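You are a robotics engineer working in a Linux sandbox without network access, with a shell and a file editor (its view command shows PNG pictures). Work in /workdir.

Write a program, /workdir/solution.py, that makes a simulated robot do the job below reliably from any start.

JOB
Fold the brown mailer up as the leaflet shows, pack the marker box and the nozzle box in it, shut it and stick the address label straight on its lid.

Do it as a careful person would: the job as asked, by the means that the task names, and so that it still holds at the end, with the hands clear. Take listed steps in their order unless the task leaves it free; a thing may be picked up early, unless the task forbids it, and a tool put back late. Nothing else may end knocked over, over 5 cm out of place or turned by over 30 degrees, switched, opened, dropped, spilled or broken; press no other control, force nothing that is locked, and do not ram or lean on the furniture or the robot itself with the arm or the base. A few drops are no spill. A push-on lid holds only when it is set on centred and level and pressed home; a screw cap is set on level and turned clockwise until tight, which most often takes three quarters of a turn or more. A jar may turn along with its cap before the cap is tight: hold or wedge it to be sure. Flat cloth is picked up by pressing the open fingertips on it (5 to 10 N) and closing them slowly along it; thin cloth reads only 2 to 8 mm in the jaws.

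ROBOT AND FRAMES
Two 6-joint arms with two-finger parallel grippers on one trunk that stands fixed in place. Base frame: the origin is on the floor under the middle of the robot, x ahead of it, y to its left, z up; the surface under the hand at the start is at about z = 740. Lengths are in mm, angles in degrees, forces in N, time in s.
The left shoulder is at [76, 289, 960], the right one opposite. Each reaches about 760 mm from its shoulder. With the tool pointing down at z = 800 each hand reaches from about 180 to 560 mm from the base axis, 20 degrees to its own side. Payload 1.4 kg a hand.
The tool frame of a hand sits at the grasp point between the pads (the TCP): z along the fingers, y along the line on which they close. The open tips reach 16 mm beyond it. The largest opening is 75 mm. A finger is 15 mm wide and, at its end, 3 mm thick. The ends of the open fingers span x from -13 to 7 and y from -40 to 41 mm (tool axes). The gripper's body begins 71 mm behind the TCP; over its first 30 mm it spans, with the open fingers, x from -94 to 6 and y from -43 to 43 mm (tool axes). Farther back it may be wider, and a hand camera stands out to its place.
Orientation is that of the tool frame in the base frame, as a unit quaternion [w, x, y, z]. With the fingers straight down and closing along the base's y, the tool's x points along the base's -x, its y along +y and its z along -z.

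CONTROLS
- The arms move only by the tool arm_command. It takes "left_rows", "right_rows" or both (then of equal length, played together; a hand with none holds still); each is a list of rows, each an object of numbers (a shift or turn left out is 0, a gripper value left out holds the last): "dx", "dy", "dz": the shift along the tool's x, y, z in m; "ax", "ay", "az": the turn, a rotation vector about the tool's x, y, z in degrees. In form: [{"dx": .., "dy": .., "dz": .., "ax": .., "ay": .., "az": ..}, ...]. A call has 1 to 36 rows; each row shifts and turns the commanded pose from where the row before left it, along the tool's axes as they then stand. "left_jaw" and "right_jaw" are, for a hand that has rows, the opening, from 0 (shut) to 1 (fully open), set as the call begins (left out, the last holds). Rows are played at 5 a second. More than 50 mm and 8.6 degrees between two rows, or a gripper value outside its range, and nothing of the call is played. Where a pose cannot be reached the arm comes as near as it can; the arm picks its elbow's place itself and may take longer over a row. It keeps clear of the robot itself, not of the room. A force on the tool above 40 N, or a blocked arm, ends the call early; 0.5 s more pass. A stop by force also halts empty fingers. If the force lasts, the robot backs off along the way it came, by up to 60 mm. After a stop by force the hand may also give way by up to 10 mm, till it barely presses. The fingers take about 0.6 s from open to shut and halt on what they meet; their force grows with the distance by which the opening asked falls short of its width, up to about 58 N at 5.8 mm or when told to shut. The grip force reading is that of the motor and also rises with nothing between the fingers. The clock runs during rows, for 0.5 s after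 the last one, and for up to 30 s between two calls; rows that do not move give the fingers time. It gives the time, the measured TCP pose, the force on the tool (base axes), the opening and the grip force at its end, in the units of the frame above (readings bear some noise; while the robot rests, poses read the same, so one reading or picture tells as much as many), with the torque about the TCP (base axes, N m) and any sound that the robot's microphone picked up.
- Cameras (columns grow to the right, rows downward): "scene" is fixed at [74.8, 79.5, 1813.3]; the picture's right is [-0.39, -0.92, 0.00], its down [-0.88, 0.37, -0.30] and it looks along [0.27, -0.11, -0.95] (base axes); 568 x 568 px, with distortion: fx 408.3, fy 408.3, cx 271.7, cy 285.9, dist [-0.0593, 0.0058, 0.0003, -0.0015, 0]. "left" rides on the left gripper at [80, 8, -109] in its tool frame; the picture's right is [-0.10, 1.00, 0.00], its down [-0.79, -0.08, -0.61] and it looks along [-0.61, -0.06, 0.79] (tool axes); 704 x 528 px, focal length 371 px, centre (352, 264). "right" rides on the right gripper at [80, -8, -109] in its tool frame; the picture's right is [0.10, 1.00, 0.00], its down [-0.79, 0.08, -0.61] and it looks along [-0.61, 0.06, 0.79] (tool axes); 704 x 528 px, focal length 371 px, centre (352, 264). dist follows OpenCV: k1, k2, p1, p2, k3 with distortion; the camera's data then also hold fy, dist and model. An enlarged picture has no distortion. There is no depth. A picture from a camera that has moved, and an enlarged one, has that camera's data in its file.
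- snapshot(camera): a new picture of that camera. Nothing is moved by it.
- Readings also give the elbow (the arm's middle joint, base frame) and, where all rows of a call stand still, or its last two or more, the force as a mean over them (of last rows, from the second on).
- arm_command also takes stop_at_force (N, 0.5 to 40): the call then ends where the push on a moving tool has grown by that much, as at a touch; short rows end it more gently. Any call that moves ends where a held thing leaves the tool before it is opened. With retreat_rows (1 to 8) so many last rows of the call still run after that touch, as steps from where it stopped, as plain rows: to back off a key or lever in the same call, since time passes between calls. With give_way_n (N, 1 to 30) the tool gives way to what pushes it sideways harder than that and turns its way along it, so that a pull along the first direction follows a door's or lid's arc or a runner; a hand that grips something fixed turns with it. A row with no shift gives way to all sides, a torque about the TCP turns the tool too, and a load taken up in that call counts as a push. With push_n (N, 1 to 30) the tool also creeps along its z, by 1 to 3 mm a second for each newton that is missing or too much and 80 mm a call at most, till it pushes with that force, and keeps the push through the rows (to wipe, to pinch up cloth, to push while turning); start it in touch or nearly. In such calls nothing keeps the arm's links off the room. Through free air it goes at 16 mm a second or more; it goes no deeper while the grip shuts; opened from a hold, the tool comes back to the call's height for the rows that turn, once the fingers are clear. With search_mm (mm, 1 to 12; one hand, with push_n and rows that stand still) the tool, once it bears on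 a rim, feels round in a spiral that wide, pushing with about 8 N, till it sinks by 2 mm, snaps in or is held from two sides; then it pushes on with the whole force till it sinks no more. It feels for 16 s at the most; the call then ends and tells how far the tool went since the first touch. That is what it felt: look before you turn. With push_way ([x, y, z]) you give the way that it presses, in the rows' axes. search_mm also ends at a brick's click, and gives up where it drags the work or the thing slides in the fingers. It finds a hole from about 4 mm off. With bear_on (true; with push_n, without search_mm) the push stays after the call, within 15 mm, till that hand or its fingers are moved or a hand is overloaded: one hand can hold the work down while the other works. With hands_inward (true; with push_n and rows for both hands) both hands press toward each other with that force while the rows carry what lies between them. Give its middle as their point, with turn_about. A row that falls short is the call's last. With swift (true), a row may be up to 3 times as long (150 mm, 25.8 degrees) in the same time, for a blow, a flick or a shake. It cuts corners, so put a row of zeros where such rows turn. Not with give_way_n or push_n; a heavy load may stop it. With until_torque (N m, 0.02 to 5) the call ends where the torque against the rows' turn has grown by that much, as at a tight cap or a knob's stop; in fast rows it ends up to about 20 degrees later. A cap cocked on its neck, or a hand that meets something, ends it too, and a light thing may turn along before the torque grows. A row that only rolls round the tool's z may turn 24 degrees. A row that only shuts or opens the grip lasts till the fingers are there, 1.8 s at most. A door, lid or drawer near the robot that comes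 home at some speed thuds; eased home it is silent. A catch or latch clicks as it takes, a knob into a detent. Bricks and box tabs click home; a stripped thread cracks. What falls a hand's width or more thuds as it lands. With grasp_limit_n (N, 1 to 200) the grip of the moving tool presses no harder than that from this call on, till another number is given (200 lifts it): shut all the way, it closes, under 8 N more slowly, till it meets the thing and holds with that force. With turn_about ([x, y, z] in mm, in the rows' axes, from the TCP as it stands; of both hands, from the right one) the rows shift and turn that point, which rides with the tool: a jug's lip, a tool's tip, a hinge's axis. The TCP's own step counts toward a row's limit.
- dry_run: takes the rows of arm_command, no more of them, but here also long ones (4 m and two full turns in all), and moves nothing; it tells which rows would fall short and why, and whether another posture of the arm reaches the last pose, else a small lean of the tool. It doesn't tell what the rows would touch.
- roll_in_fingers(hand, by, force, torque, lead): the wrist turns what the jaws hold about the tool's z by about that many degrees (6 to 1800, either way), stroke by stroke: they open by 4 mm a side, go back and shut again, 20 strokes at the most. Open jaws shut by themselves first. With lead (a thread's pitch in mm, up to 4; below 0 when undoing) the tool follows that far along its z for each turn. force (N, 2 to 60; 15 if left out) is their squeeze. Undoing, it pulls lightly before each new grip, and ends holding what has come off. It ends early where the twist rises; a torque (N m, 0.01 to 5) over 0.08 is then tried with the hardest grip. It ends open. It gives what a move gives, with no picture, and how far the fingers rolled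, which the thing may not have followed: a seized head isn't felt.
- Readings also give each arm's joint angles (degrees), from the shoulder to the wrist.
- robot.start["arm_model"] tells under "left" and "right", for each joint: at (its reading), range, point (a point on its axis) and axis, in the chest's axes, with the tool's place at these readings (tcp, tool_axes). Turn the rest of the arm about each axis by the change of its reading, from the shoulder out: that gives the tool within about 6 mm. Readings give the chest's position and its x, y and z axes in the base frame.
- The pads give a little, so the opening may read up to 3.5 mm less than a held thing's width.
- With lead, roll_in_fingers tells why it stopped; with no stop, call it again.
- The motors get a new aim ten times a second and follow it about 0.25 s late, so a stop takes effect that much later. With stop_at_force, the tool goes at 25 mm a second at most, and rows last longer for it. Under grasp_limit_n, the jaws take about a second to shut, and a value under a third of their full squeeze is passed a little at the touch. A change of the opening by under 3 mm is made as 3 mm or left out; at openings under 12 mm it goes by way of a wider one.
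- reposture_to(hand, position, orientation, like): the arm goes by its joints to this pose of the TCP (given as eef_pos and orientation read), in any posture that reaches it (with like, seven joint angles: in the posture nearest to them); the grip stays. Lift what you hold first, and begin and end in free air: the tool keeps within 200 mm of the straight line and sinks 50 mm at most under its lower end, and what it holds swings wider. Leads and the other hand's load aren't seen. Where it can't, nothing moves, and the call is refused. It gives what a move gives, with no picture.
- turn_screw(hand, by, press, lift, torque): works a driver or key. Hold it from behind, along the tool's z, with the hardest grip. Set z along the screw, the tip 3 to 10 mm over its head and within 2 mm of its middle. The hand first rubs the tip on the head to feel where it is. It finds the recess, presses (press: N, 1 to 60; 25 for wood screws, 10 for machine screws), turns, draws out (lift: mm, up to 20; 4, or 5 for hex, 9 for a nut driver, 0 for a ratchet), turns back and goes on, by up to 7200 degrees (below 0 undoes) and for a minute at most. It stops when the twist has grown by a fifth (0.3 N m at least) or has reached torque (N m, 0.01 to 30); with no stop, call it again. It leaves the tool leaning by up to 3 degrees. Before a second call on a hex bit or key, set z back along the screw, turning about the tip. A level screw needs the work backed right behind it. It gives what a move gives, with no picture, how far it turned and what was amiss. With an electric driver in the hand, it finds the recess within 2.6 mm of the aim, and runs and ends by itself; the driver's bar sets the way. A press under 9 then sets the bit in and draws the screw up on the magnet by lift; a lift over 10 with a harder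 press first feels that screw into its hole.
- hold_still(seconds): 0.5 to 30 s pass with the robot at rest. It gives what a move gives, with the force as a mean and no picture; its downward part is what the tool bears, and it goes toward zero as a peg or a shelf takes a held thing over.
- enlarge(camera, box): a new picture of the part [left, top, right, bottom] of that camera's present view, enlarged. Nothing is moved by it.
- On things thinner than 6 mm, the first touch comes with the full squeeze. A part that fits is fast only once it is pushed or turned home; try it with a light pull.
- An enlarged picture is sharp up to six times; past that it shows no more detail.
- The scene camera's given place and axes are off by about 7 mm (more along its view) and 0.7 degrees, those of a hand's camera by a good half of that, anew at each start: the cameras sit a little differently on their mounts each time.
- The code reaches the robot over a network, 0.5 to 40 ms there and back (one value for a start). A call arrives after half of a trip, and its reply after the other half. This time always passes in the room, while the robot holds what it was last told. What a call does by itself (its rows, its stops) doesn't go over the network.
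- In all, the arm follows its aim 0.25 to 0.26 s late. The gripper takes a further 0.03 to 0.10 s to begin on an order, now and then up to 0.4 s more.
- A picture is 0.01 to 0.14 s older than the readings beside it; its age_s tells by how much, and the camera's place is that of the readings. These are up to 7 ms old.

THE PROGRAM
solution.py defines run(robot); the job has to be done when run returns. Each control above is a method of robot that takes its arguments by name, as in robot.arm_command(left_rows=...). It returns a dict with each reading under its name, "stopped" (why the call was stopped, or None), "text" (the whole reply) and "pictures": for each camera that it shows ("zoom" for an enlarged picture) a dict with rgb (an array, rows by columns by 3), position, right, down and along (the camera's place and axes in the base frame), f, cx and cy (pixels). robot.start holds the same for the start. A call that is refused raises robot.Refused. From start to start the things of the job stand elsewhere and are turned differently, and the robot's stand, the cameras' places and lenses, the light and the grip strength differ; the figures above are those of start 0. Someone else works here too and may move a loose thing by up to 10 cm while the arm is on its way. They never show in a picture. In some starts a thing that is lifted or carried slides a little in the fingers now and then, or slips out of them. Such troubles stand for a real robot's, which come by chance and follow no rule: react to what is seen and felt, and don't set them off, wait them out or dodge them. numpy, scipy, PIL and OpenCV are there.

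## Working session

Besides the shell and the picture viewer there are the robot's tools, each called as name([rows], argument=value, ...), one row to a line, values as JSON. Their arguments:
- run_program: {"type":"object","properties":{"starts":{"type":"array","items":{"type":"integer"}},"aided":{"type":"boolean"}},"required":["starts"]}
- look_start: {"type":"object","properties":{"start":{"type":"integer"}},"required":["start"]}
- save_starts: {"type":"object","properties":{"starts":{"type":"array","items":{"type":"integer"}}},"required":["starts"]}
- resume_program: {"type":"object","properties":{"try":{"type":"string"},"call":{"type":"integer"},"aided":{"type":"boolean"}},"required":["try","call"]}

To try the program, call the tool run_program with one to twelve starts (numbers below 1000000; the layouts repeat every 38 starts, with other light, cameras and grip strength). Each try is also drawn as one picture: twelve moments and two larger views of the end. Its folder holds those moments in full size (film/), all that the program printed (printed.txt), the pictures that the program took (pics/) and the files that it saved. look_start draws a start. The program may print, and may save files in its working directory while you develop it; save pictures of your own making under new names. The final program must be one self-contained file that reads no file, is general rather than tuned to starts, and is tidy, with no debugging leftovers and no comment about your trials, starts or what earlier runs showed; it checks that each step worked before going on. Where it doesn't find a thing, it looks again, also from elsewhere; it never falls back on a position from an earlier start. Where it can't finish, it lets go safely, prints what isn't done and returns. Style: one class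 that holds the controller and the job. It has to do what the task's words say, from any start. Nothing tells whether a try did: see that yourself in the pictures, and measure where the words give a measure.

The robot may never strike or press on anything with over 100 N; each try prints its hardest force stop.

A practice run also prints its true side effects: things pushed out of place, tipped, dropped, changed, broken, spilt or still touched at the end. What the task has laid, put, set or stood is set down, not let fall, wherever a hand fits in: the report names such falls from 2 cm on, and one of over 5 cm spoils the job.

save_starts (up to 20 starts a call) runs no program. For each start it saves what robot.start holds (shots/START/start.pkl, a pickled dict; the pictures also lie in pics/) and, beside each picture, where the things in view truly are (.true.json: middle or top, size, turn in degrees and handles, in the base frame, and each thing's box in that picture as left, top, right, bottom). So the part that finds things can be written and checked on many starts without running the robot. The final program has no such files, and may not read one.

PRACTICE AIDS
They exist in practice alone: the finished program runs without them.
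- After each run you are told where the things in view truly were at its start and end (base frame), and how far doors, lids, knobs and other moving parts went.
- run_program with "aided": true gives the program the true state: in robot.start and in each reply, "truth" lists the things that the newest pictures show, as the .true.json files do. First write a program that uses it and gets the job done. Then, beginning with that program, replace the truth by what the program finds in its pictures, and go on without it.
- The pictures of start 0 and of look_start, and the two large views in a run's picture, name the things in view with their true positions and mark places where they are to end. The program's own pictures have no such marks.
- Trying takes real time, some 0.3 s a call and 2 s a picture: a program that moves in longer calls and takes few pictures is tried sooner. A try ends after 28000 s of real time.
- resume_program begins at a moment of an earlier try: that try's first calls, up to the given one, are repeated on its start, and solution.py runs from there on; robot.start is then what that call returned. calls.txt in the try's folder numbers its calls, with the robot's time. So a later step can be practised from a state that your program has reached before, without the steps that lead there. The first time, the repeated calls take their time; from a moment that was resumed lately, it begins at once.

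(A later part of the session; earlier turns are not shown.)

View /workdir/runs/087_start229/film.png

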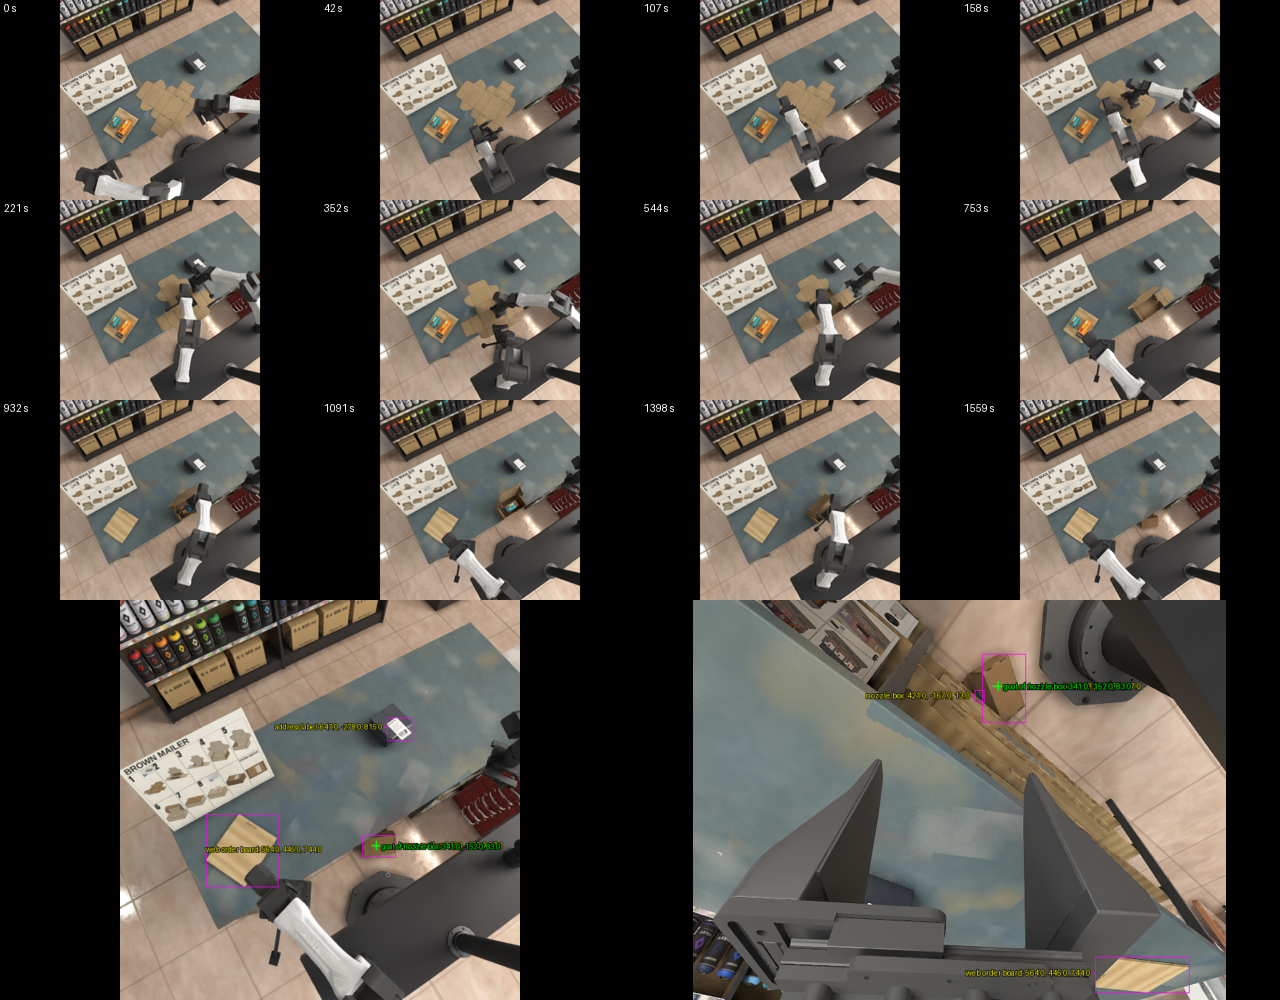

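View /workdir/runs/087_start238/film.png

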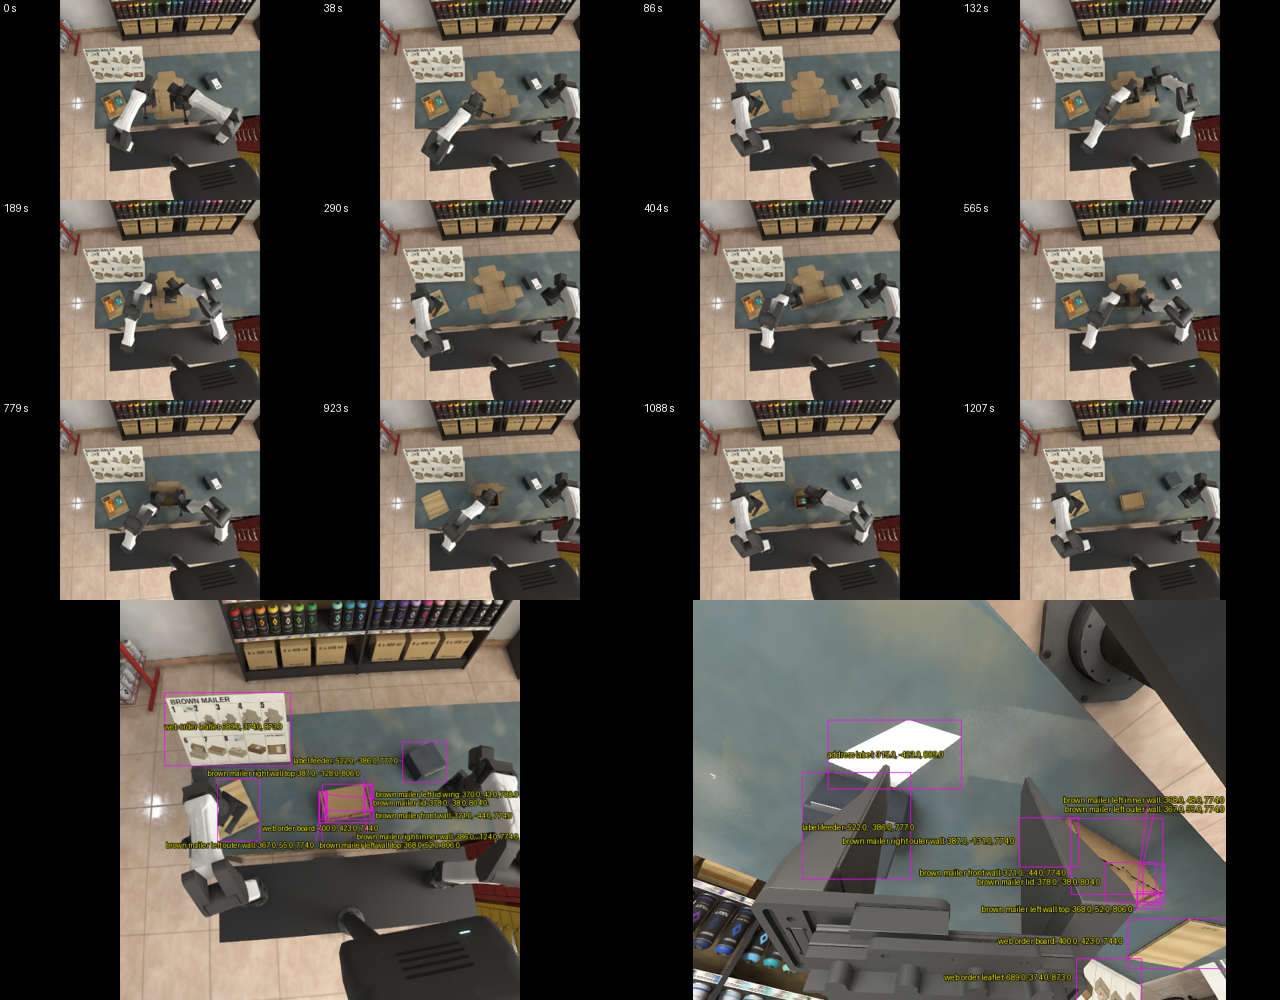

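```bash
cd /workdir; ls; wc -l w/*.py; cat w/job.py
```

```text
build.py
dev
launcher.py
mkdev.py
pics
runs
shots
solution.py
solution_087.py
start0
summ.py
t
w
w_076
w_081
w_083
w_085
w_086
w_087
w_old
   304 w/ctl.py
   137 w/dev.py
   330 w/eye.py
   309 w/geo.py
   239 w/job.py
    34 w/label.py
   234 w/lid.py
   355 w/ops.py
    32 w/opt.py
    51 w/stub.py
  2025 total
from lid import *


class Job(Lid):
    # ---- the job

    def footing(self, M):
        """How much nearer to the table's edge than at M the mailer may stand."""
        return put(M, [(-100, -33, 0), (100, -33, 0)])[:, 0].min() - self.table[0] - 5

    def room(self, M, points):
        """Free room round these points of the mailer, were it to stand at M; what is lacking adds up."""
        P, others = put(M, points)[:, None] + 8 * Z, self.obstacles(['mailer', *BOXES * (len(self.locked) == 2)])
        gaps = np.r_[self.footing(M), np.min([box_gap(P, 0, (F, np.maximum(half, (10, 10, 14)))) for F, half in others], 0)]
        return gaps[gaps < 0].sum() or gaps.min()

    def handles(self):
        """The flaps by which the mailer can be carried, each with a side for the hand's camera."""
        if self.angles['lid'] > 45:
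            return []
        ears = [(f'{h} back ear', -Y) for h in HANDS if self.angles[f'{h} back ear'] > 70 and self.angles['back wall'] < 10]
        return [('front wall', u) for u in (X, -X) if self.angles['front wall'] > 66] + ears

    def shifts(self, M):
        """The ways in which a hand could bring the mailer to M."""
        hands = ['left'] if self.peeled else sorted(HANDS, key=lambda h: SIDE[h] * (M + self.M)[1, 3])
        ways = [('carry', M, h, *handle, lean) for lean in (10, 30, 42) for h in hands for handle in self.handles()]
        ways = ways or [('drag', M, h, turn) for h in hands for turn in (-50, -90, 0)]
        return (way for way in ways if self.rehearse(self.M, *way) > 0)

    def leeway(self, M, ways, later=()):
        """The room for the best of these ways with the mailer at M, but no more than there is for the later ones once it has slid forward."""
        room = -99
        for way in ways:
            if room < 10:
                room = max(room, self.rehearse(M, *way))
        for slid in (M @ flat(0, -12, 4, 0), M @ flat(0, -36, -4, 0)) if later else ():
            if room > -10:
                room = min(room, self.footing(slid) + 15, self.leeway(slid, later))
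        return room

    def arrange(self, ways, later=()):
        """The first of these ways that is open where the mailer stands; else a way to bring it to where there is more room."""
        points = rims_of(bodies('mailer', np.eye(4), self.angles))[0, ::2]
        here, best = self.room(self.M, points), (-20, None)
        for way in ways:
            room = self.leeway(self.M, [way], later)
            if here > -5 and room > -5 * self.shifted:
                return way
            best = max(best, (min(room + 4, 0), way), key=lambda option: option[0])
        if self.shifted and here > -10 and best[0] > -10:
            return best[1]
        yaws = range(-125, -49, 5) if self.handles() else [yaw_of(self.M)]
        spots = [(x, y, yaw) for x in range(335, 491, 15) for y in range(-240, 121, 15) for yaw in yaws]
        spots.sort(key=lambda p: np.linalg.norm((np.array(p) - (395, 0, -90)) * (1.5, .6, 4)))
        tried = np.array([[*self.M[:2, 3], yaw_of(self.M)]])
        for spot in spots:
            if np.linalg.norm((tried - spot) * (1, .6, 3), axis=1).min() < 16 + len(tried) / 5:
                continue
            M = flat(*spot)
            room = self.room(M, points)
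            if room > max(best[0], -3):
                tried = np.r_[tried, [spot]]
                if min(self.room(between(self.M, M, t), points) for t in np.linspace(0, 1, 9)) > min(0, here) - 3:
                    room = min(room, self.leeway(M, ways, later))
                    for astray in (flat(3, 4, 1, 0), flat(-3, -4, -1, 0)):
                        if room > best[0]:
                            room = min(room, max(self.leeway(M @ astray, ways), -20) + 8)
                    if room > best[0] and (way := next(self.shifts(M), None)):
                        best = room, way
            if best[0] > max(0, 10 - len(tried) / 6) or len(tried) > 100:
                break
        if later and best[0] < -5:
            return self.arrange(ways)
        self.expect(best[1], 'there is no place for the mailer')
        return best[1]

    def packings(self, name):
        """The ways to pack a box with the elbow well bent, the squarest grips first."""
        grips = product((1, -1), (10, 20, 0, 30, 40, 48), (0, 14, -14, 22, -22), (0, 14, -14))
        for grip, h in product(sorted(grips, key=lambda grip: abs(grip[1] - 12) + 2 * abs(grip[2]) + 4 * abs(grip[3])), HANDS):
            postures = (self.solve(h, self.grasp(name, *grip, high)) for high in (0, 45))
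            if all(q is not None and q[2] > 40 for q in postures):
                yield 'pack', name, h, grip

    def labellings(self):
        grips = [self.peeled] if self.peeled else [(end, lean, slant) for slant in (0, 20, -20) for lean in (55, 46) for end in (1, -1)]
        return [('label', *grip) for grip in grips]

    def retreat(self, h, by, ways):
        """Draws a hand away in the first of these ways that is open."""
        room, way = max(((min(-12, self.rehearse(self.M, 'lift', h, by, way)), way) for way in unit(ways)), key=lambda option: option[0])
        if room > -99:
            self.lift(h, by, way)

    def withdraw(self):
        """Lets go, draws the hands back along their fingers till they are well clear, and parks them."""
        for h in sorted(HANDS, key=lambda h: np.linalg.norm(self.load[h])):
            if self.loaded(h):
                self.set_down(h)
            holding = self.jaw[h] == 0 and self.reading[h + '_width'] > 0 and not self.peeled
            if holding:
                self.bear(h, self.meant(h))
                self.grip(h, min(75, self.reading[h + '_width'] + 14))
            back, home = .5 * Z - self.meant(h)[:3, 2], unit(put(inv(self.M), self.arm[h].points[1]) - self.meant(h)[:3, 3])
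            if holding or self.load[h].any() or self.clearance(h, self.goal[h], self.jaw[h]) < 10:
                self.retreat(h, 60, [back, Z, Z + home, home])
            if self.clearance(h, self.goal[h], self.jaw[h]) < 18:
                self.retreat(h, 30, [Z, back, Z + home, home])
        for h in sorted(HANDS, key=lambda h: -self.tool(h)[2, 3]):
            self.park(h)

    def steps(self):
        """The steps that are not done: the name of each, the hinges that it turns, and the ways to do it."""
        angle, both = self.angles, ('right', 'left')
        if not self.locked:
            if ears := [h for h in both if angle[f'{h} back ear'] < 77 and angle['back wall'] < 12]:
                yield f'fold the {ears[0]} back ear', [f'{h} back ear' for h in ears], [('back_ear', h) for h in ears]
            if angle['front wall'] < 20:
                yield 'prise up the front wall', [], [('prise', h, lean, slope) for slope, lean in ((44, 10), (44, 28), (28, 10), (28, 28), (20, 10)) for h in both]
            if angle['front wall'] < 67:
                yield 'raise the front wall', ['front wall'], [('front_wall', h) for h in both]
            for h in both:
                if angle[f'{h} front ear'] < 72:
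                    yield f'fold the {h} front ear', [f'{h} front ear'], [('front_ear', h, g) for g in (h, OTHER[h])]
            if angle['back wall'] < 38:
                yield 'raise the back wall', ['back wall'], [('back_wall', h) for h in both]
        for count in range(len(self.locked), 2):
            hinges = [f'{h} {name}' for h in HANDS if h not in self.locked for name in ('outer wall', 'wall top', 'inner wall')]
            yield f"lock the {('first', 'second')[count]} side wall", ['back wall'] + hinges, [('side_wall', h) for h in HANDS if h not in self.locked]
        for name in BOXES:
            if name not in self.packed:
                yield f'pack the {name}', [], islice(self.packings(name), 8)
        if angle['lid'] < 60:
            wings = [f'{h} wing' for h in HANDS]
            for h in both:
                if angle[f'{h} wing'] < 82:
                    yield f'fold the {h} wing', wings, [('wing', h)]
            if angle['tuck flap'] < 25:
                yield 'crease the tuck flap', ['tuck flap'] + wings, [('crease', h) for h in both]
            yield 'shut the lid', ['lid', 'tuck flap'] + wings, [('shut', h) for h in both]
        elif angle['lid'] < (76 if self.pressed else 85):
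            yield 'press the lid home', ['lid'], [('press', h, turn) for turn in (-50, 0, -90) for h in HANDS[:1 if self.peeled else 2]]
        if not self.labelled:
            yield 'stick the label on', ['lid'], self.labellings()
        if not self.dabbed:
            yield 'press the label down', ['lid'], [('dab', h) for h in HANDS]

    def prepare(self):
        for h in HANDS:
            self.park(h)
        self.discover('mailer', 'leaflet')
        for h in HANDS:
            self.park(h)
        self.calibrate()
        self.discover('leaflet', 'label', *BOXES, 'board', least=2)
        self.where['feeder'] = self.where['label']

    def refind(self, name):
        """Looks all over the table for a box or the label that is not where it was."""
        self.discover(name, least=1)
        if name == 'label':
            self.where['feeder'] = self.where['label']
            return
        M = self.where[name]
        on = [(np.abs(put(inv(F), M[:3, 3])[:2]) < half).all() for F, half in ((self.M, (85, 55)), (self.where['board'], (110, 85)))]
        M[2, 3] = TABLE + 10 + (2 * MID + 20 * len(self.packed) if on[0] else 8 * on[1])
        self.tick_off(name, 12)

    def overlook(self, point):
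        """Brings the left hand's camera over a point of the mailer."""
        for q in self.vantages('left', put(self.M, point), 1, (260, 380)):
            self.travel('left', (self.tool('left', q), FREE), 75)

    def inspect(self, hinges):
        """Looks at what a step has done: from close by if the mailer is shut or hard to make out, and all over the table if it has gone."""
        if self.angles['lid'] >= 60:
            self.overlook(SPOT)
            self.look('lid')
        angles = self.angles
        if angles['lid'] < 60:
            self.look(*hinges)
        for search in (lambda: self.overlook(60 * Z), lambda: self.discover('mailer', least=1)):
            if self.share < .55:
                self.angles = angles
                search()
                self.look(*hinges)
        if 66 < self.angles['front wall'] < 80:
            self.angles['front wall'] = 80.                      # seen edge-on, an upright wall looks lower than it is
        if self.dabbed:
            spot = put(self.M, SPOT)
            fit = self.find(self.views('mailer'), 'label', spot[:2], (60, 60), spot[2])
            self.straight = bool(fit) and gap(fit.M, self.M @ pose(SPOT))[0] < 15 and abs(fit.M[:3, 0] @ self.M[:3, 1]) < np.sin(np.radians(5))
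        self.park('left')

    def attempt(self, name, action, *arguments):
        """Tells whether an action went through."""
        try:
            action(*arguments)
            return True
        except (RuntimeError, ValueError) as trouble:
            print(f'Trouble while trying to {name}: {trouble}.')
            return False

    def let_go(self):
        self.expect(any(self.attempt('withdraw', self.withdraw) for _ in range(3)), 'the hands cannot be withdrawn')

    def step(self, name, hinges, ways):
        """Tries a step, or the shift of the mailer that has to go before it, and looks at all that this may have changed."""
        self.expect(ways, f'there is no way to {name}')
        action, *arguments = way = self.arrange(ways, self.labellings() if ways[0][0] == 'shut' else ())
        done = self.attempt(name, getattr(self, action), *arguments)
        self.shifted = action in ('carry', 'drag')
        self.let_go()
        if self.shifted:
            hinges = [handle for handle in arguments[2:3] if 'ear' in str(handle)]
        elif not done and not self.locked:
            flaps = ('front wall', *(f'{h} {end} ear' for h in HANDS for end in ('front', 'back')))
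            hinges = list(dict.fromkeys([*hinges, *(flap for flap in flaps if self.angles[flap] > 50)]))
        self.attempt('look at the mailer', self.inspect, hinges)
        if not done and (action == 'pack' or action == 'label' and not (self.peeled or self.labelled)):
            self.attempt('look for it again', self.refind, arguments[0] if action == 'pack' else 'label')
        return way

    def work(self):
        """Takes the steps in their order. A way that has been tried twice goes to the end of the list."""
        tries, used = Counter(), Counter()
        while step := next(self.steps(), None):
            name, hinges, ways = step
            self.expect(tries[name, False] < 6 and tries[name, True] < 6, f'six tries to {name} have failed')
            way = self.step(name, hinges, sorted(ways, key=lambda way: used[way] // 2))
            tries[name, self.shifted] += 1
            used.update([] if self.shifted else [way])

    def run(self):
        if not (any(self.attempt('find the things', self.prepare) for _ in range(2)) and self.attempt('finish the job', self.work)):
            self.attempt('let go', self.let_go)
        left = [step[0] for step in self.steps()] or ['get the label straight on the lid'] * (not self.straight)
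        print(f"Not done: {', '.join(left)}." if left else 'The mailer is folded, packed, shut and labelled.')
```

```bash
cd /workdir; cat w/lid.py; cat t/plan.py; cat t/why.py; cat w/stub.py
```

```text
from ops import *


class Lid(Ops):
    def grasp(self, name, end, lean, skew, side, high=0):
        """A pose with the fingers on the long sides of a box."""
        camera = rot(Z * skew) @ self.where[name][:3, 0] * end
        R = tilt(camera, (-camera, lean), (np.cross(Z, camera), side))
        return pose(self.where[name][:3, 3] + (high - 4 + abs(side) / 3) * Z, R)

    def pack(self, name, h, grip):
        """Takes a box by its long sides and lays it in the mailer, on what is there already."""
        self.allow('board', *BOXES)
        self.travel(h, (self.grasp(name, *grip) @ pose([20, 0, -90]), FREE), 75)
        self.locate(name, [h])
        source, above = self.where[name], self.grasp(name, *grip, 45)
        self.move(h, [(self.grasp(name, *grip, 25), FREE)])
        self.expect(np.linalg.norm(self.lag(h)) < 11, f'the {h} hand does not get to the {name}')
        self.settle(h, 1.5)
        self.expect(self.within_grasp(name, h, True), f'the {name} has moved')
        self.move(h, [(self.grasp(name, *grip), FREE)], 8)
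        self.expect(np.linalg.norm(self.lag(h)) < 14, f'the {h} hand does not get to the {name}')
        self.expect(self.lag(h)[2] > -5 or self.within_grasp(name, h, False), f'a finger has come down on the {name}')
        self.pinch(h, name, 20, 38)
        try:
            self.stow(name, h, above, grip[1], abs(grip[3]))
        except RuntimeError:
            self.where[name] = source
            if self.loaded(h) and not self.dry:
                self.lift(h, 70)
                self.travel(h, (above, FREE))
            raise
        self.locate(name, [h])
        self.expect(self.tick_off(name), f'the {name} does not lie in the middle of the mailer')

    def tick_off(self, name, slack=0):
        """Counts a box as packed if it leaves room for the wings and the tuck flap."""
        corners = put(inv(self.M), corners_of(self.parts(name)))
        if (np.abs(corners[:, :2] - [0, 3]) < np.add([80, 49], slack)).all():
            del self.where[name]
            self.packed += (name,)
        return name in self.packed

    def loaded(self, h):
        """Whether the hand holds a box."""
        return self.jaw[h] == 0 and self.reading[h + '_width'] > 38

    def stow(self, name, h, above, lean, side):
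        """Carries the box in the hand over the side wall and sets it down."""
        u, floor = SIDE[h] * X, 2 * MID + 20 * len(self.packed)
        R = rot(X * 7) @ tilt(u, (-u, lean))
        middle = R @ put(inv(self.tool(h)), self.where[name][:3, 3])

        def way(x, y, z, press=0):
            return self.place(x * u + y * Y + (z + side / 2) * Z - middle, R, -press * Z)

        def carry(*waypoints):
            self.move(h, waypoints)
            self.expect(self.loaded(h), f'the {name} has slipped out')

        carry((above, FREE))
        carry(way(190, -20, 95))
        self.look()
        self.allow('mailer', 'board', *BOXES)
        carry(way(190, -20, 95), way(0, -12, 92))
        self.settle(h, 1.5)
        self.move(h, [way(0, -2, floor + 24), way(0, -2, floor + 12, 2)], 8)
        self.expect(self.lag(h)[2] > -7, f'the {name} does not go down into the mailer')
        self.grip(h, min(75, self.reading[h + '_width'] + 12))
        self.move(h, [way(0, -10, 75), way(20, -16, 110)], 10)
        self.where[name] = self.M @ pose([0, -2, floor + 10])

    def set_down(self, h):
        """Lowers the box in the hand till it rests on something."""
        G = self.meant(h)
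        for z in np.arange(G[2, 3], 4, -8):
            if self.lag(h)[2] > -5:
                self.move(h, [self.place([*G[:2, 3], z], G[:3, :3])])

    def wing(self, h):
        """Pushes a wing of the upright lid round from behind as far as it goes, while the other hand holds the tray down."""
        u, name = SIDE[h] * X, f'{h} wing'
        rest = np.clip(self.angles[name], 0, 75)

        def way(a, push=0, off=0, high=0):
            along, behind = rot(-SIDE[h] * a * Z) @ u, rot(-SIDE[h] * a * Z) @ Y
            p = 82.3 * u + (56.4 - 1.5 * push * behind[1]) * Y + (112 + high) * Z + 40 * along + (6 + off) * behind
            R = tilt(heading(-90 - 20 * SIDE[h]), (Y, np.interp(a, (0, 75, 150), (-10, 10, 46))), (-u, 52))
            return self.place(p, R, -push * behind)

        self.hold(OTHER[h], -10 * u - 5 * Y + 43 * Z, 0, 35, 15, -68)
        self.travel(h, way(rest, off=16, high=20), 0)
        self.verify()
        self.move(h, [way(rest, off=10)], 8)
        self.settle(h, 1.5)
        self.move(h, [way(rest, 1)] + [way(a, 3 if 50 < a < 120 else 4) for a in np.linspace(rest + 10, 155, 11)], 6)
        self.wait(13)
        self.move(h, [way(a, 4 * (a - 80) / 75) for a in (140, 120, 100, 80)] + [way(80, off=20)], 10)
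        self.angles[name] = 92.

    def crease(self, h, top=75):
        """Pinches the tuck flap and turns it forward."""
        u, rest = SIDE[h] * X, np.clip(self.angles['tuck flap'], 0, 30)

        def way(t, back=0, press=0):
            F = folded(np.eye(4), {'back wall': 90, 'tuck flap': t})['tuck flap']
            R = F[:3, :3] @ frame(rot(Z * -SIDE[h] * 35) @ -Y, u)
            return self.place(put(F, 40 * u + (231 + 18) * Y + MID * Z) - back * R[:, 2], R, press * (-Z - .3 * Y))

        self.travel(h, way(rest, 60), 36)
        self.verify()
        self.move(h, [way(rest, 50)])
        self.settle(h, 1.5)
        self.move(h, [way(rest)], 10)
        self.pinch(h, 'tuck flap', 30)
        self.move(h, [way(t, 0, 6) for t in np.linspace(rest, top, 9)], turn=4)
        self.wait(8)
        self.angles['tuck flap'] = rest = .65 * (top - 13)
        self.move(h, [way(t, 0, 6 * (t - rest) / (top - rest)) for t in np.linspace(top, rest, 4)[1:]])
        self.grip(h, 26)
        self.move(h, [way(rest, 60)])

    def shut(self, h):
        """Combs the tuck flap down, takes it and the lid between the fingers, steers it behind the front wall and presses the lid home."""
        u, rest = SIDE[h] * X, self.angles['tuck flap']

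        def comb(t, push=0, high=0):
            lid = np.interp(t, (45, 70, 90, 125), (0, 6, 6, 0))
            F = folded(np.eye(4), {'back wall': 90, 'lid': lid, 'tuck flap': t})['tuck flap']
            R = tilt(u, (-u, 30), (Y, np.interp(t, (37, 125), (12, 0))))
            return self.finger(put(F, 20 * u + (231 + 44) * Y) + high * Z, R, -Y, 66, push * F[:3, 2])

        def corner(lid, press, lean, depth=36, sway=0):
            F = folded(np.eye(4), {'back wall': 90, 'lid': lid})['lid']
            R = tilt(u, (-u, np.interp(lid, (0, 60), (30, 15))), (Y, lean))
            return self.finger(put(F, (20 + sway) * u + (231 - depth) * Y), R, Y, self.jaw[h], np.interp(lid, (0, 15, 25), (0, 1.5, 0)) * F[:3, 2] - press * Z)

        self.travel(h, comb(rest - 26, high=30), 66)
        self.verify()
        self.move(h, [comb(rest - 26)], 10)
        self.settle(h, 1.5)
        for angles in np.array_split(np.linspace(rest - 14, 115, 9), 3):
            self.move(h, [comb(t, np.interp(t, (rest, 100), (0, 3.5))) for t in angles], 8)
        self.jaw[h] = 38
        self.move(h, [corner(0, 4, -8)], 6, grasp_limit_n=200)
        for angles in ((8, 16), (25, 36), (48, 60), (70,)):
            self.move(h, [corner(a, np.interp(a, (15, 30, 50), (5, 3, 2)), .65 * a - 8) for a in angles], 15, 8)
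        self.jaw[h] = 42
        for sway, press in ((0, 3.5), (7, 5.5), (-7, 7.5), (0, 9)):
            self.move(h, [corner(74, press, 32, 32, sway)], 15, 8)
            if self.lag(h)[2] > -7:
                break
        if self.lag(h)[2] <= -7:
            self.jaw[h] = 75
            self.move(h, [corner(62, 0, 24, 32), corner(45, 0, 15, 32)], 8, 4)
            self.lift(h, 70)
            raise RuntimeError('the lid is stuck on its way down')
        for a, self.jaw[h], lean in ((76, 50, 24), (78, 60, 16), (80, 72, 10)):
            self.move(h, [corner(a, press, lean, 32)], 15, 8)
        self.move(h, [corner(a, max(press, more), 6, 28) for a, more in ((86, 4), (90, 8), (90, 14))], 5)
        self.wait(8)
        self.lift(h, 50)
        self.angles.update({'lid': 90., 'tuck flap': 90.})

    def press(self, h, turn):
        """Presses a lid that has risen a little home again."""
        self.hold(h, (0, -35, 63 + 1.6 * (90 - self.angles['lid'])), 60, 12, 4, turn)
        G = self.meant(h)
        G[2, 3] = 66
        self.bear(h, G, -14 * Z)
        self.wait(8)
        self.pressed = True
        self.angles.update({'lid': 90., 'tuck flap': 90.})

    def label(self, *grip):
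        if not self.peeled:
            self.take_label('right', *grip)
        self.lay_label('right', *grip)

    def take_label(self, h, end, lean, slant):
        """Peels the label off its feeder by its free end."""
        def way(y, z):
            return self.where['label'] @ pose(y * Y + z * Z + swung(Y, lean, self.jaw[h] / 2), tilt(end * X, (Y, lean)) @ rot(Y * slant)), FREE

        self.allow('label', 'feeder')
        self.jaw[h] = 40
        self.travel(h, way(-60, 40))
        self.locate('label', ['scene', h])
        self.move(h, [way(-53, 5), way(-46, -14)], 10)
        self.settle(h)
        self.move(h, [way(-30, -14), way(-29, 2), way(-21, 4)], 3)
        for self.jaw[h] in (27, 14):
            self.move(h, [way(-21, 4)], 4)
        self.jaw[h] = 0
        self.move(h, [way(-21, 4)] * 4, 2, grasp_limit_n=6)
        self.pinch(h, 'label', 6, 0)
        self.move(h, [way(.23 * n - 21, .64 * n) for n in (20, 35, 50, 64)] + [way(-6, 80), way(-30, 110)], 4)
        self.expect(self.reading[h + '_width'] > 0, 'the label has slipped out')
        self.peeled = end, lean, slant

    def lay_label(self, h, end, lean, slant):
        """Rolls the label onto the lid, far end first, and lets go of it while the other hand presses that end on."""
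        g, R = OTHER[h], tilt(end * X, (Y, lean - 9)) @ rot(Y * slant)

        def way(n, high=0, back=0):
            return self.place(SPOT + [0, .34 * n - 23 - back, .75 * n + high] + swung(Y, lean - 9, self.jaw[h] / 2), R)

        self.allow('mailer')
        self.travel(h, way(67, 55))
        self.travel(g, self.touch(g, -20, 28, 85), 0)
        self.verify()
        self.move(h, [way(67, 45), way(67, 12)], 8)
        self.settle(h)
        self.move(h, [way(n) for n in (64, 45, 25, 8)], 4)
        self.labelled = True
        self.move(g, [self.touch(g, 0, 25, 12)])
        self.settle(g)
        self.move(g, [self.touch(g, 0, 25, 2), self.touch(g, 0, 25, 0, 8)], 6)
        self.jaw[h], self.peeled = 14, None
        self.move(h, [way(8)] * 2)
        self.move(h, [way(8, 3, 50), way(8, 50, 50)], 5)

    def touch(self, h, x, y, high, force=0):
        """A waypoint on or over the label on the lid."""
        return self.place(SPOT + [x, y, 1.5 + high], tilt(SIDE[h] * X, (-SIDE[h] * X, 28)), -force * Z)

    def dab(self, h):
        """Presses all of the label down."""
        self.travel(h, self.touch(h, -13, 27, 45), 12)
        self.verify()
        for y in (27, 0, -27):
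            for x in (-13, 13):
                self.move(h, [self.touch(h, x, y, *how) for how in ((14,), (2,), (0, 8), (0, 8), (2,), (14,))], 8)
        self.dabbed = True
import sys,json; sys.path.insert(0,'/workdir/w')
from stub import *
from job import *
def truth(i):
    D={}
    for c in ('scene','left','right'):
        for t in json.load(open(f'/workdir/shots/{i}/pics/000_{c}.true.json'))['things']: D[t['name']]=t
    return D
class J(Job):
    def look(s,*a): return 0
    def locate(s,*a): pass
    def sight(s,*a): return None
    def inspect(s,*a): pass
    def settle(s,*a): pass
    def expect(s,f,t):
        if 'place' in t or 'way' in t: super().expect(f,t)
    def joints(s,h): return s.goal[h] if hasattr(s,'log') else super().joints(h)
    def play(s,h,p,**k): s.sent[h]=p[-1]; s.reading={**s.reading,h+'_width':max(s.jaw[h],2)}
    def call(s,*a,**k): pass
    def arrange(s,ways,*t):
        w=super().arrange(ways,*t); mv=w[0] in('carry','drag'); k=0 if mv else ways.index(w)
        s.log.append('[%s %s %d,%d,%d]'%(w[0][0]+w[2][0],''.join(x[0] for x in w[3].split())+str(w[5]) if w[0]=='carry' else w[3],*w[1][:2,3],round(yaw_of(w[1]))) if mv else ''.join(x[0] for x in w[0].split('_'))+(str(k) if k else '')+(str(w[3][1:]).replace(' ','') if w[0]=='pack' and any(w[3][2:]) else '')); return w
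    def step(s,name,hinges,ways):
        import io,contextlib
        o=io.StringIO()
        with contextlib.redirect_stdout(o): a=super().step(name,hinges,ways)
        if o.getvalue(): raise RuntimeError(o.getvalue().strip())
        return a
def setup(k):
    r=Stub(k); s=J(r); s.log=[]; T=truth(k); W=pickle.load(open(f'/tmp/ov{k}.pkl','rb'))[1]
    f=lambda n,dy,z: flat(*T[n]['centre'][:2],T[n]['yaw']+dy,z)
    s.where={'mailer':f('brown mailer',0,740)}; m=s.M[:2,3]
    s.where['leaflet']=W.get('leaflet',flat(m[0]+200,m[1]+370,-90))
    for n in BOXES: s.where[n]=f(n,90,758)
    s.where['board']=between(*(s.where[n] for n in BOXES),.5); s.where['board'][2,3]=744
    s.where['label']=s.where['feeder']=f('address label',0,815) if 'address label' in T else flat(380,-400,-90,815)
    s.table=(min(pickle.load(open('/workdir/t/edges.pkl','rb'))[k][0],m[0]-104),1100)
    for h in HANDS: s.park(h)
    return s
if __name__=='__main__':
  for k in map(int,sys.argv[1:]):
    t=time.time(); s=setup(k); o='(%d,%d,%d)'%(*s.M[:2,3],yaw_of(s.M))
    try: s.work()
    except RuntimeError as e: s.log.append(f'FAIL {e}')
    print(k,o,' '.join(s.log),'%.0fs'%(time.time()-t),flush=True)
import sys; sys.path.insert(0,'/workdir/t')
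from plan import *
def why(s,M,*way):
    rec=[]
    class W(type(s)):
        def follow(g,h,path,**k):
            f=sys._getframe(1); fr=[]
            while f and f.f_code.co_name!='rehearse':
                if f.f_code.co_name not in('move','travel','bear'): fr.append('%s:%d'%(f.f_code.co_name,f.f_lineno))
                f=f.f_back
            g.fr=fr[0]; return super().follow(h,path,**k)
        def apart(g,h,c,r,postures):
            o,z=g.spheres(OTHER[h],postures[OTHER[h]],g.jaw[OTHER[h]]); D=np.linalg.norm(c[...,None,:]-o,axis=-1)-z-r[:,None]
            k='cmd' if postures is g.sent else 'goal'
            if hasattr(g,'fr') and c.ndim==3:
                i=np.unravel_index(D.argmin(),D.shape); rec.append((D.min().round(),k,'arm',g.fr,h[0],int(i[-2]),int(i[-1]))); rec.append((box_gap(c,r,PLATFORM).min().round(),k,'platform',g.fr,h[0]))
            return super().apart(h,c,r,postures)
        def clearance(g,h,q,jaw,touching=()):
            if hasattr(g,'fr') and np.ndim(q)==2:
                c,r=g.spheres(h,q,jaw)
                for n in g.where:
                    if n not in touching: rec.append((min(box_gap(c,r,(F@b.centre,b.half)).min() for F,b in g.parts(n)).round(),n,g.fr,h[0]))
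            return super().clearance(h,q,jaw,touching)
        def move(g,*a,**k):
            try: super().move(*a,**k)
            except RuntimeError as e: rec.append((-99,str(e),sys._getframe(1).f_lineno)); raise
        def travel(g,*a,**k):
            try: super().travel(*a,**k)
            except RuntimeError as e: rec.append((-99,str(e),sys._getframe(1).f_lineno)); raise
    t=copy.copy(s); t.__class__=W; r=t.rehearse(M,*way)
    return round(r),[' '.join(map(str,x)) for x in sorted(rec,key=lambda x:x[0])[:3] if x[0]<12]
if __name__=='__main__':
    s=setup(35)
    for sp in((408,-31,-90),(395,0,-90),(440,0,-90),(400,-150,-90),(380,-150,-120),(450,60,-60)):
        for h in HANDS: print(sp,h,*why(s,flat(*sp),(),'front_wall',h))
    s.locked=HANDS; s.angles={n:90. for n in PANELS}; s.angles['bottom']=0
    for end in(1,-1): print(why(s,flat(380,0,-90),('label','feeder'),'label','right',end,55))
import sys,runpy,time; sys.path.insert(0,'/workdir/w')
from dev import *
from ctl import *
class Stub:
    class Refused(Exception): pass
    def __init__(s,k):
        s.start=pickle.load(open(f'/workdir/shots/{k}/start.pkl','rb')); s.r=dict(s.start); s.job=None
    def sync(s,j):
        s.job=j; s.q=dict(j.goal); s.report(); j.reading=s.r
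    def report(s):
        s.r=dict(s.r); s.r['text']='time\nheard: click, click'; s.r['stopped']=None
        for h in HANDS:
            F=fk(s.job.arm[h],s.q[h]+PLAY*s.job.way[h])@inv(TIP); s.r[h+'_eef_pos']=F[:3,3]; s.r[h+'_orientation']=np.roll(Rotation.from_matrix(F[:3,:3]).as_quat(),1); s.r[h+'_joint angles']=np.insert(s.q[h],2,0)
        return s.r
    def arm_command(s,**k):
        j=s.job
        for h in HANDS:
            if h+'_jaw' in k: s.r[h+'_width']=max(getattr(s,'width',2.3),75*k[h+'_jaw'])
            for w in k.get(h+'_rows',[]):
                assert np.linalg.norm([w['dx'],w['dy'],w['dz']])<=.05 and np.linalg.norm([w['ax'],w['ay'],w['az']])<=8.6
            if h+'_rows' in k: s.q[h]=j.goal[h]
        return s.report()
    def hold_still(s,**k): return s.r
    def reposture_to(s,**k): return s.r
class Ghost:
    """mixin: no pictures; records least clearances"""
    def look(s,*a): return 0
    def settle(s,*a): pass
    def follow(s,h,path,**k):
        q=np.array([p[0] for p in path]); C,R=s.spheres(h,q,s.jaw[h]); g=OTHER[h]; D,S=s.spheres(g,s.goal[g],s.jaw[g])
        low={'arms':(np.linalg.norm(C[...,None,:]-D,axis=-1)-S-R[:,None]).min(),'plat':box_gap(C,R,PLATFORM).min()}
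        for n in s.where:
            if n in('feeder','leaflet','board'): low[n]=min(box_gap(C,R,(F@b.centre,b.half)).min() for F,b in s.parts(n))
        low['palm']=min(box_gap(C[:,:13],R[:13],(F@b.centre,b.half)).min()+5 for F,b in s.parts('mailer'))
        qq=np.array([p[0]+yielding(s.arm[h],*p) for p in path]); C2,R2=s.spheres(h,qq,s.jaw[h]); low['cmd']=box_gap(C2,R2,PLATFORM).min()
        rg=s.arm[h].range; low['joint']=5*min((qq-rg[:,0]).min(),(rg[:,1]-qq).min())
        f=sys._getframe(2)
        for n,v in low.items():
            if v<s.low.get(n,(1e9,))[0]: s.low[n]=(round(v),f.f_code.co_name,f.f_lineno,h[0])
        s.swept.append(put(inv(s.M),C.reshape(-1,3)).reshape(C.shape))
        if s.fast:
            s.goal[h],s.load[h]=path[-1]; s.sent[h]=s.goal[h]; s.robot.q[h]=s.goal[h]; s.reading=s.robot.report(); return
        return super().follow(h,path,**k)
    def play(s,h,p,**k):
        if not s.fast: return super().play(h,p,**k)
        s.robot.r[h+'_width']=max(getattr(s.robot,'width',2.3),s.jaw[h]); s.reading=s.robot.report()
    def route(s,h,end,jaw):
        if not s.fast: return super().route(h,end,jaw)
        s.goal[h]=end; return np.array([end,end])
def ghost(cls,k=35,fast=True):
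    r=Stub(k); s=type('G',(Ghost,cls),{})(r); s.low={}; s.swept=[]; s.fast=fast; r.sync(s); return s
```

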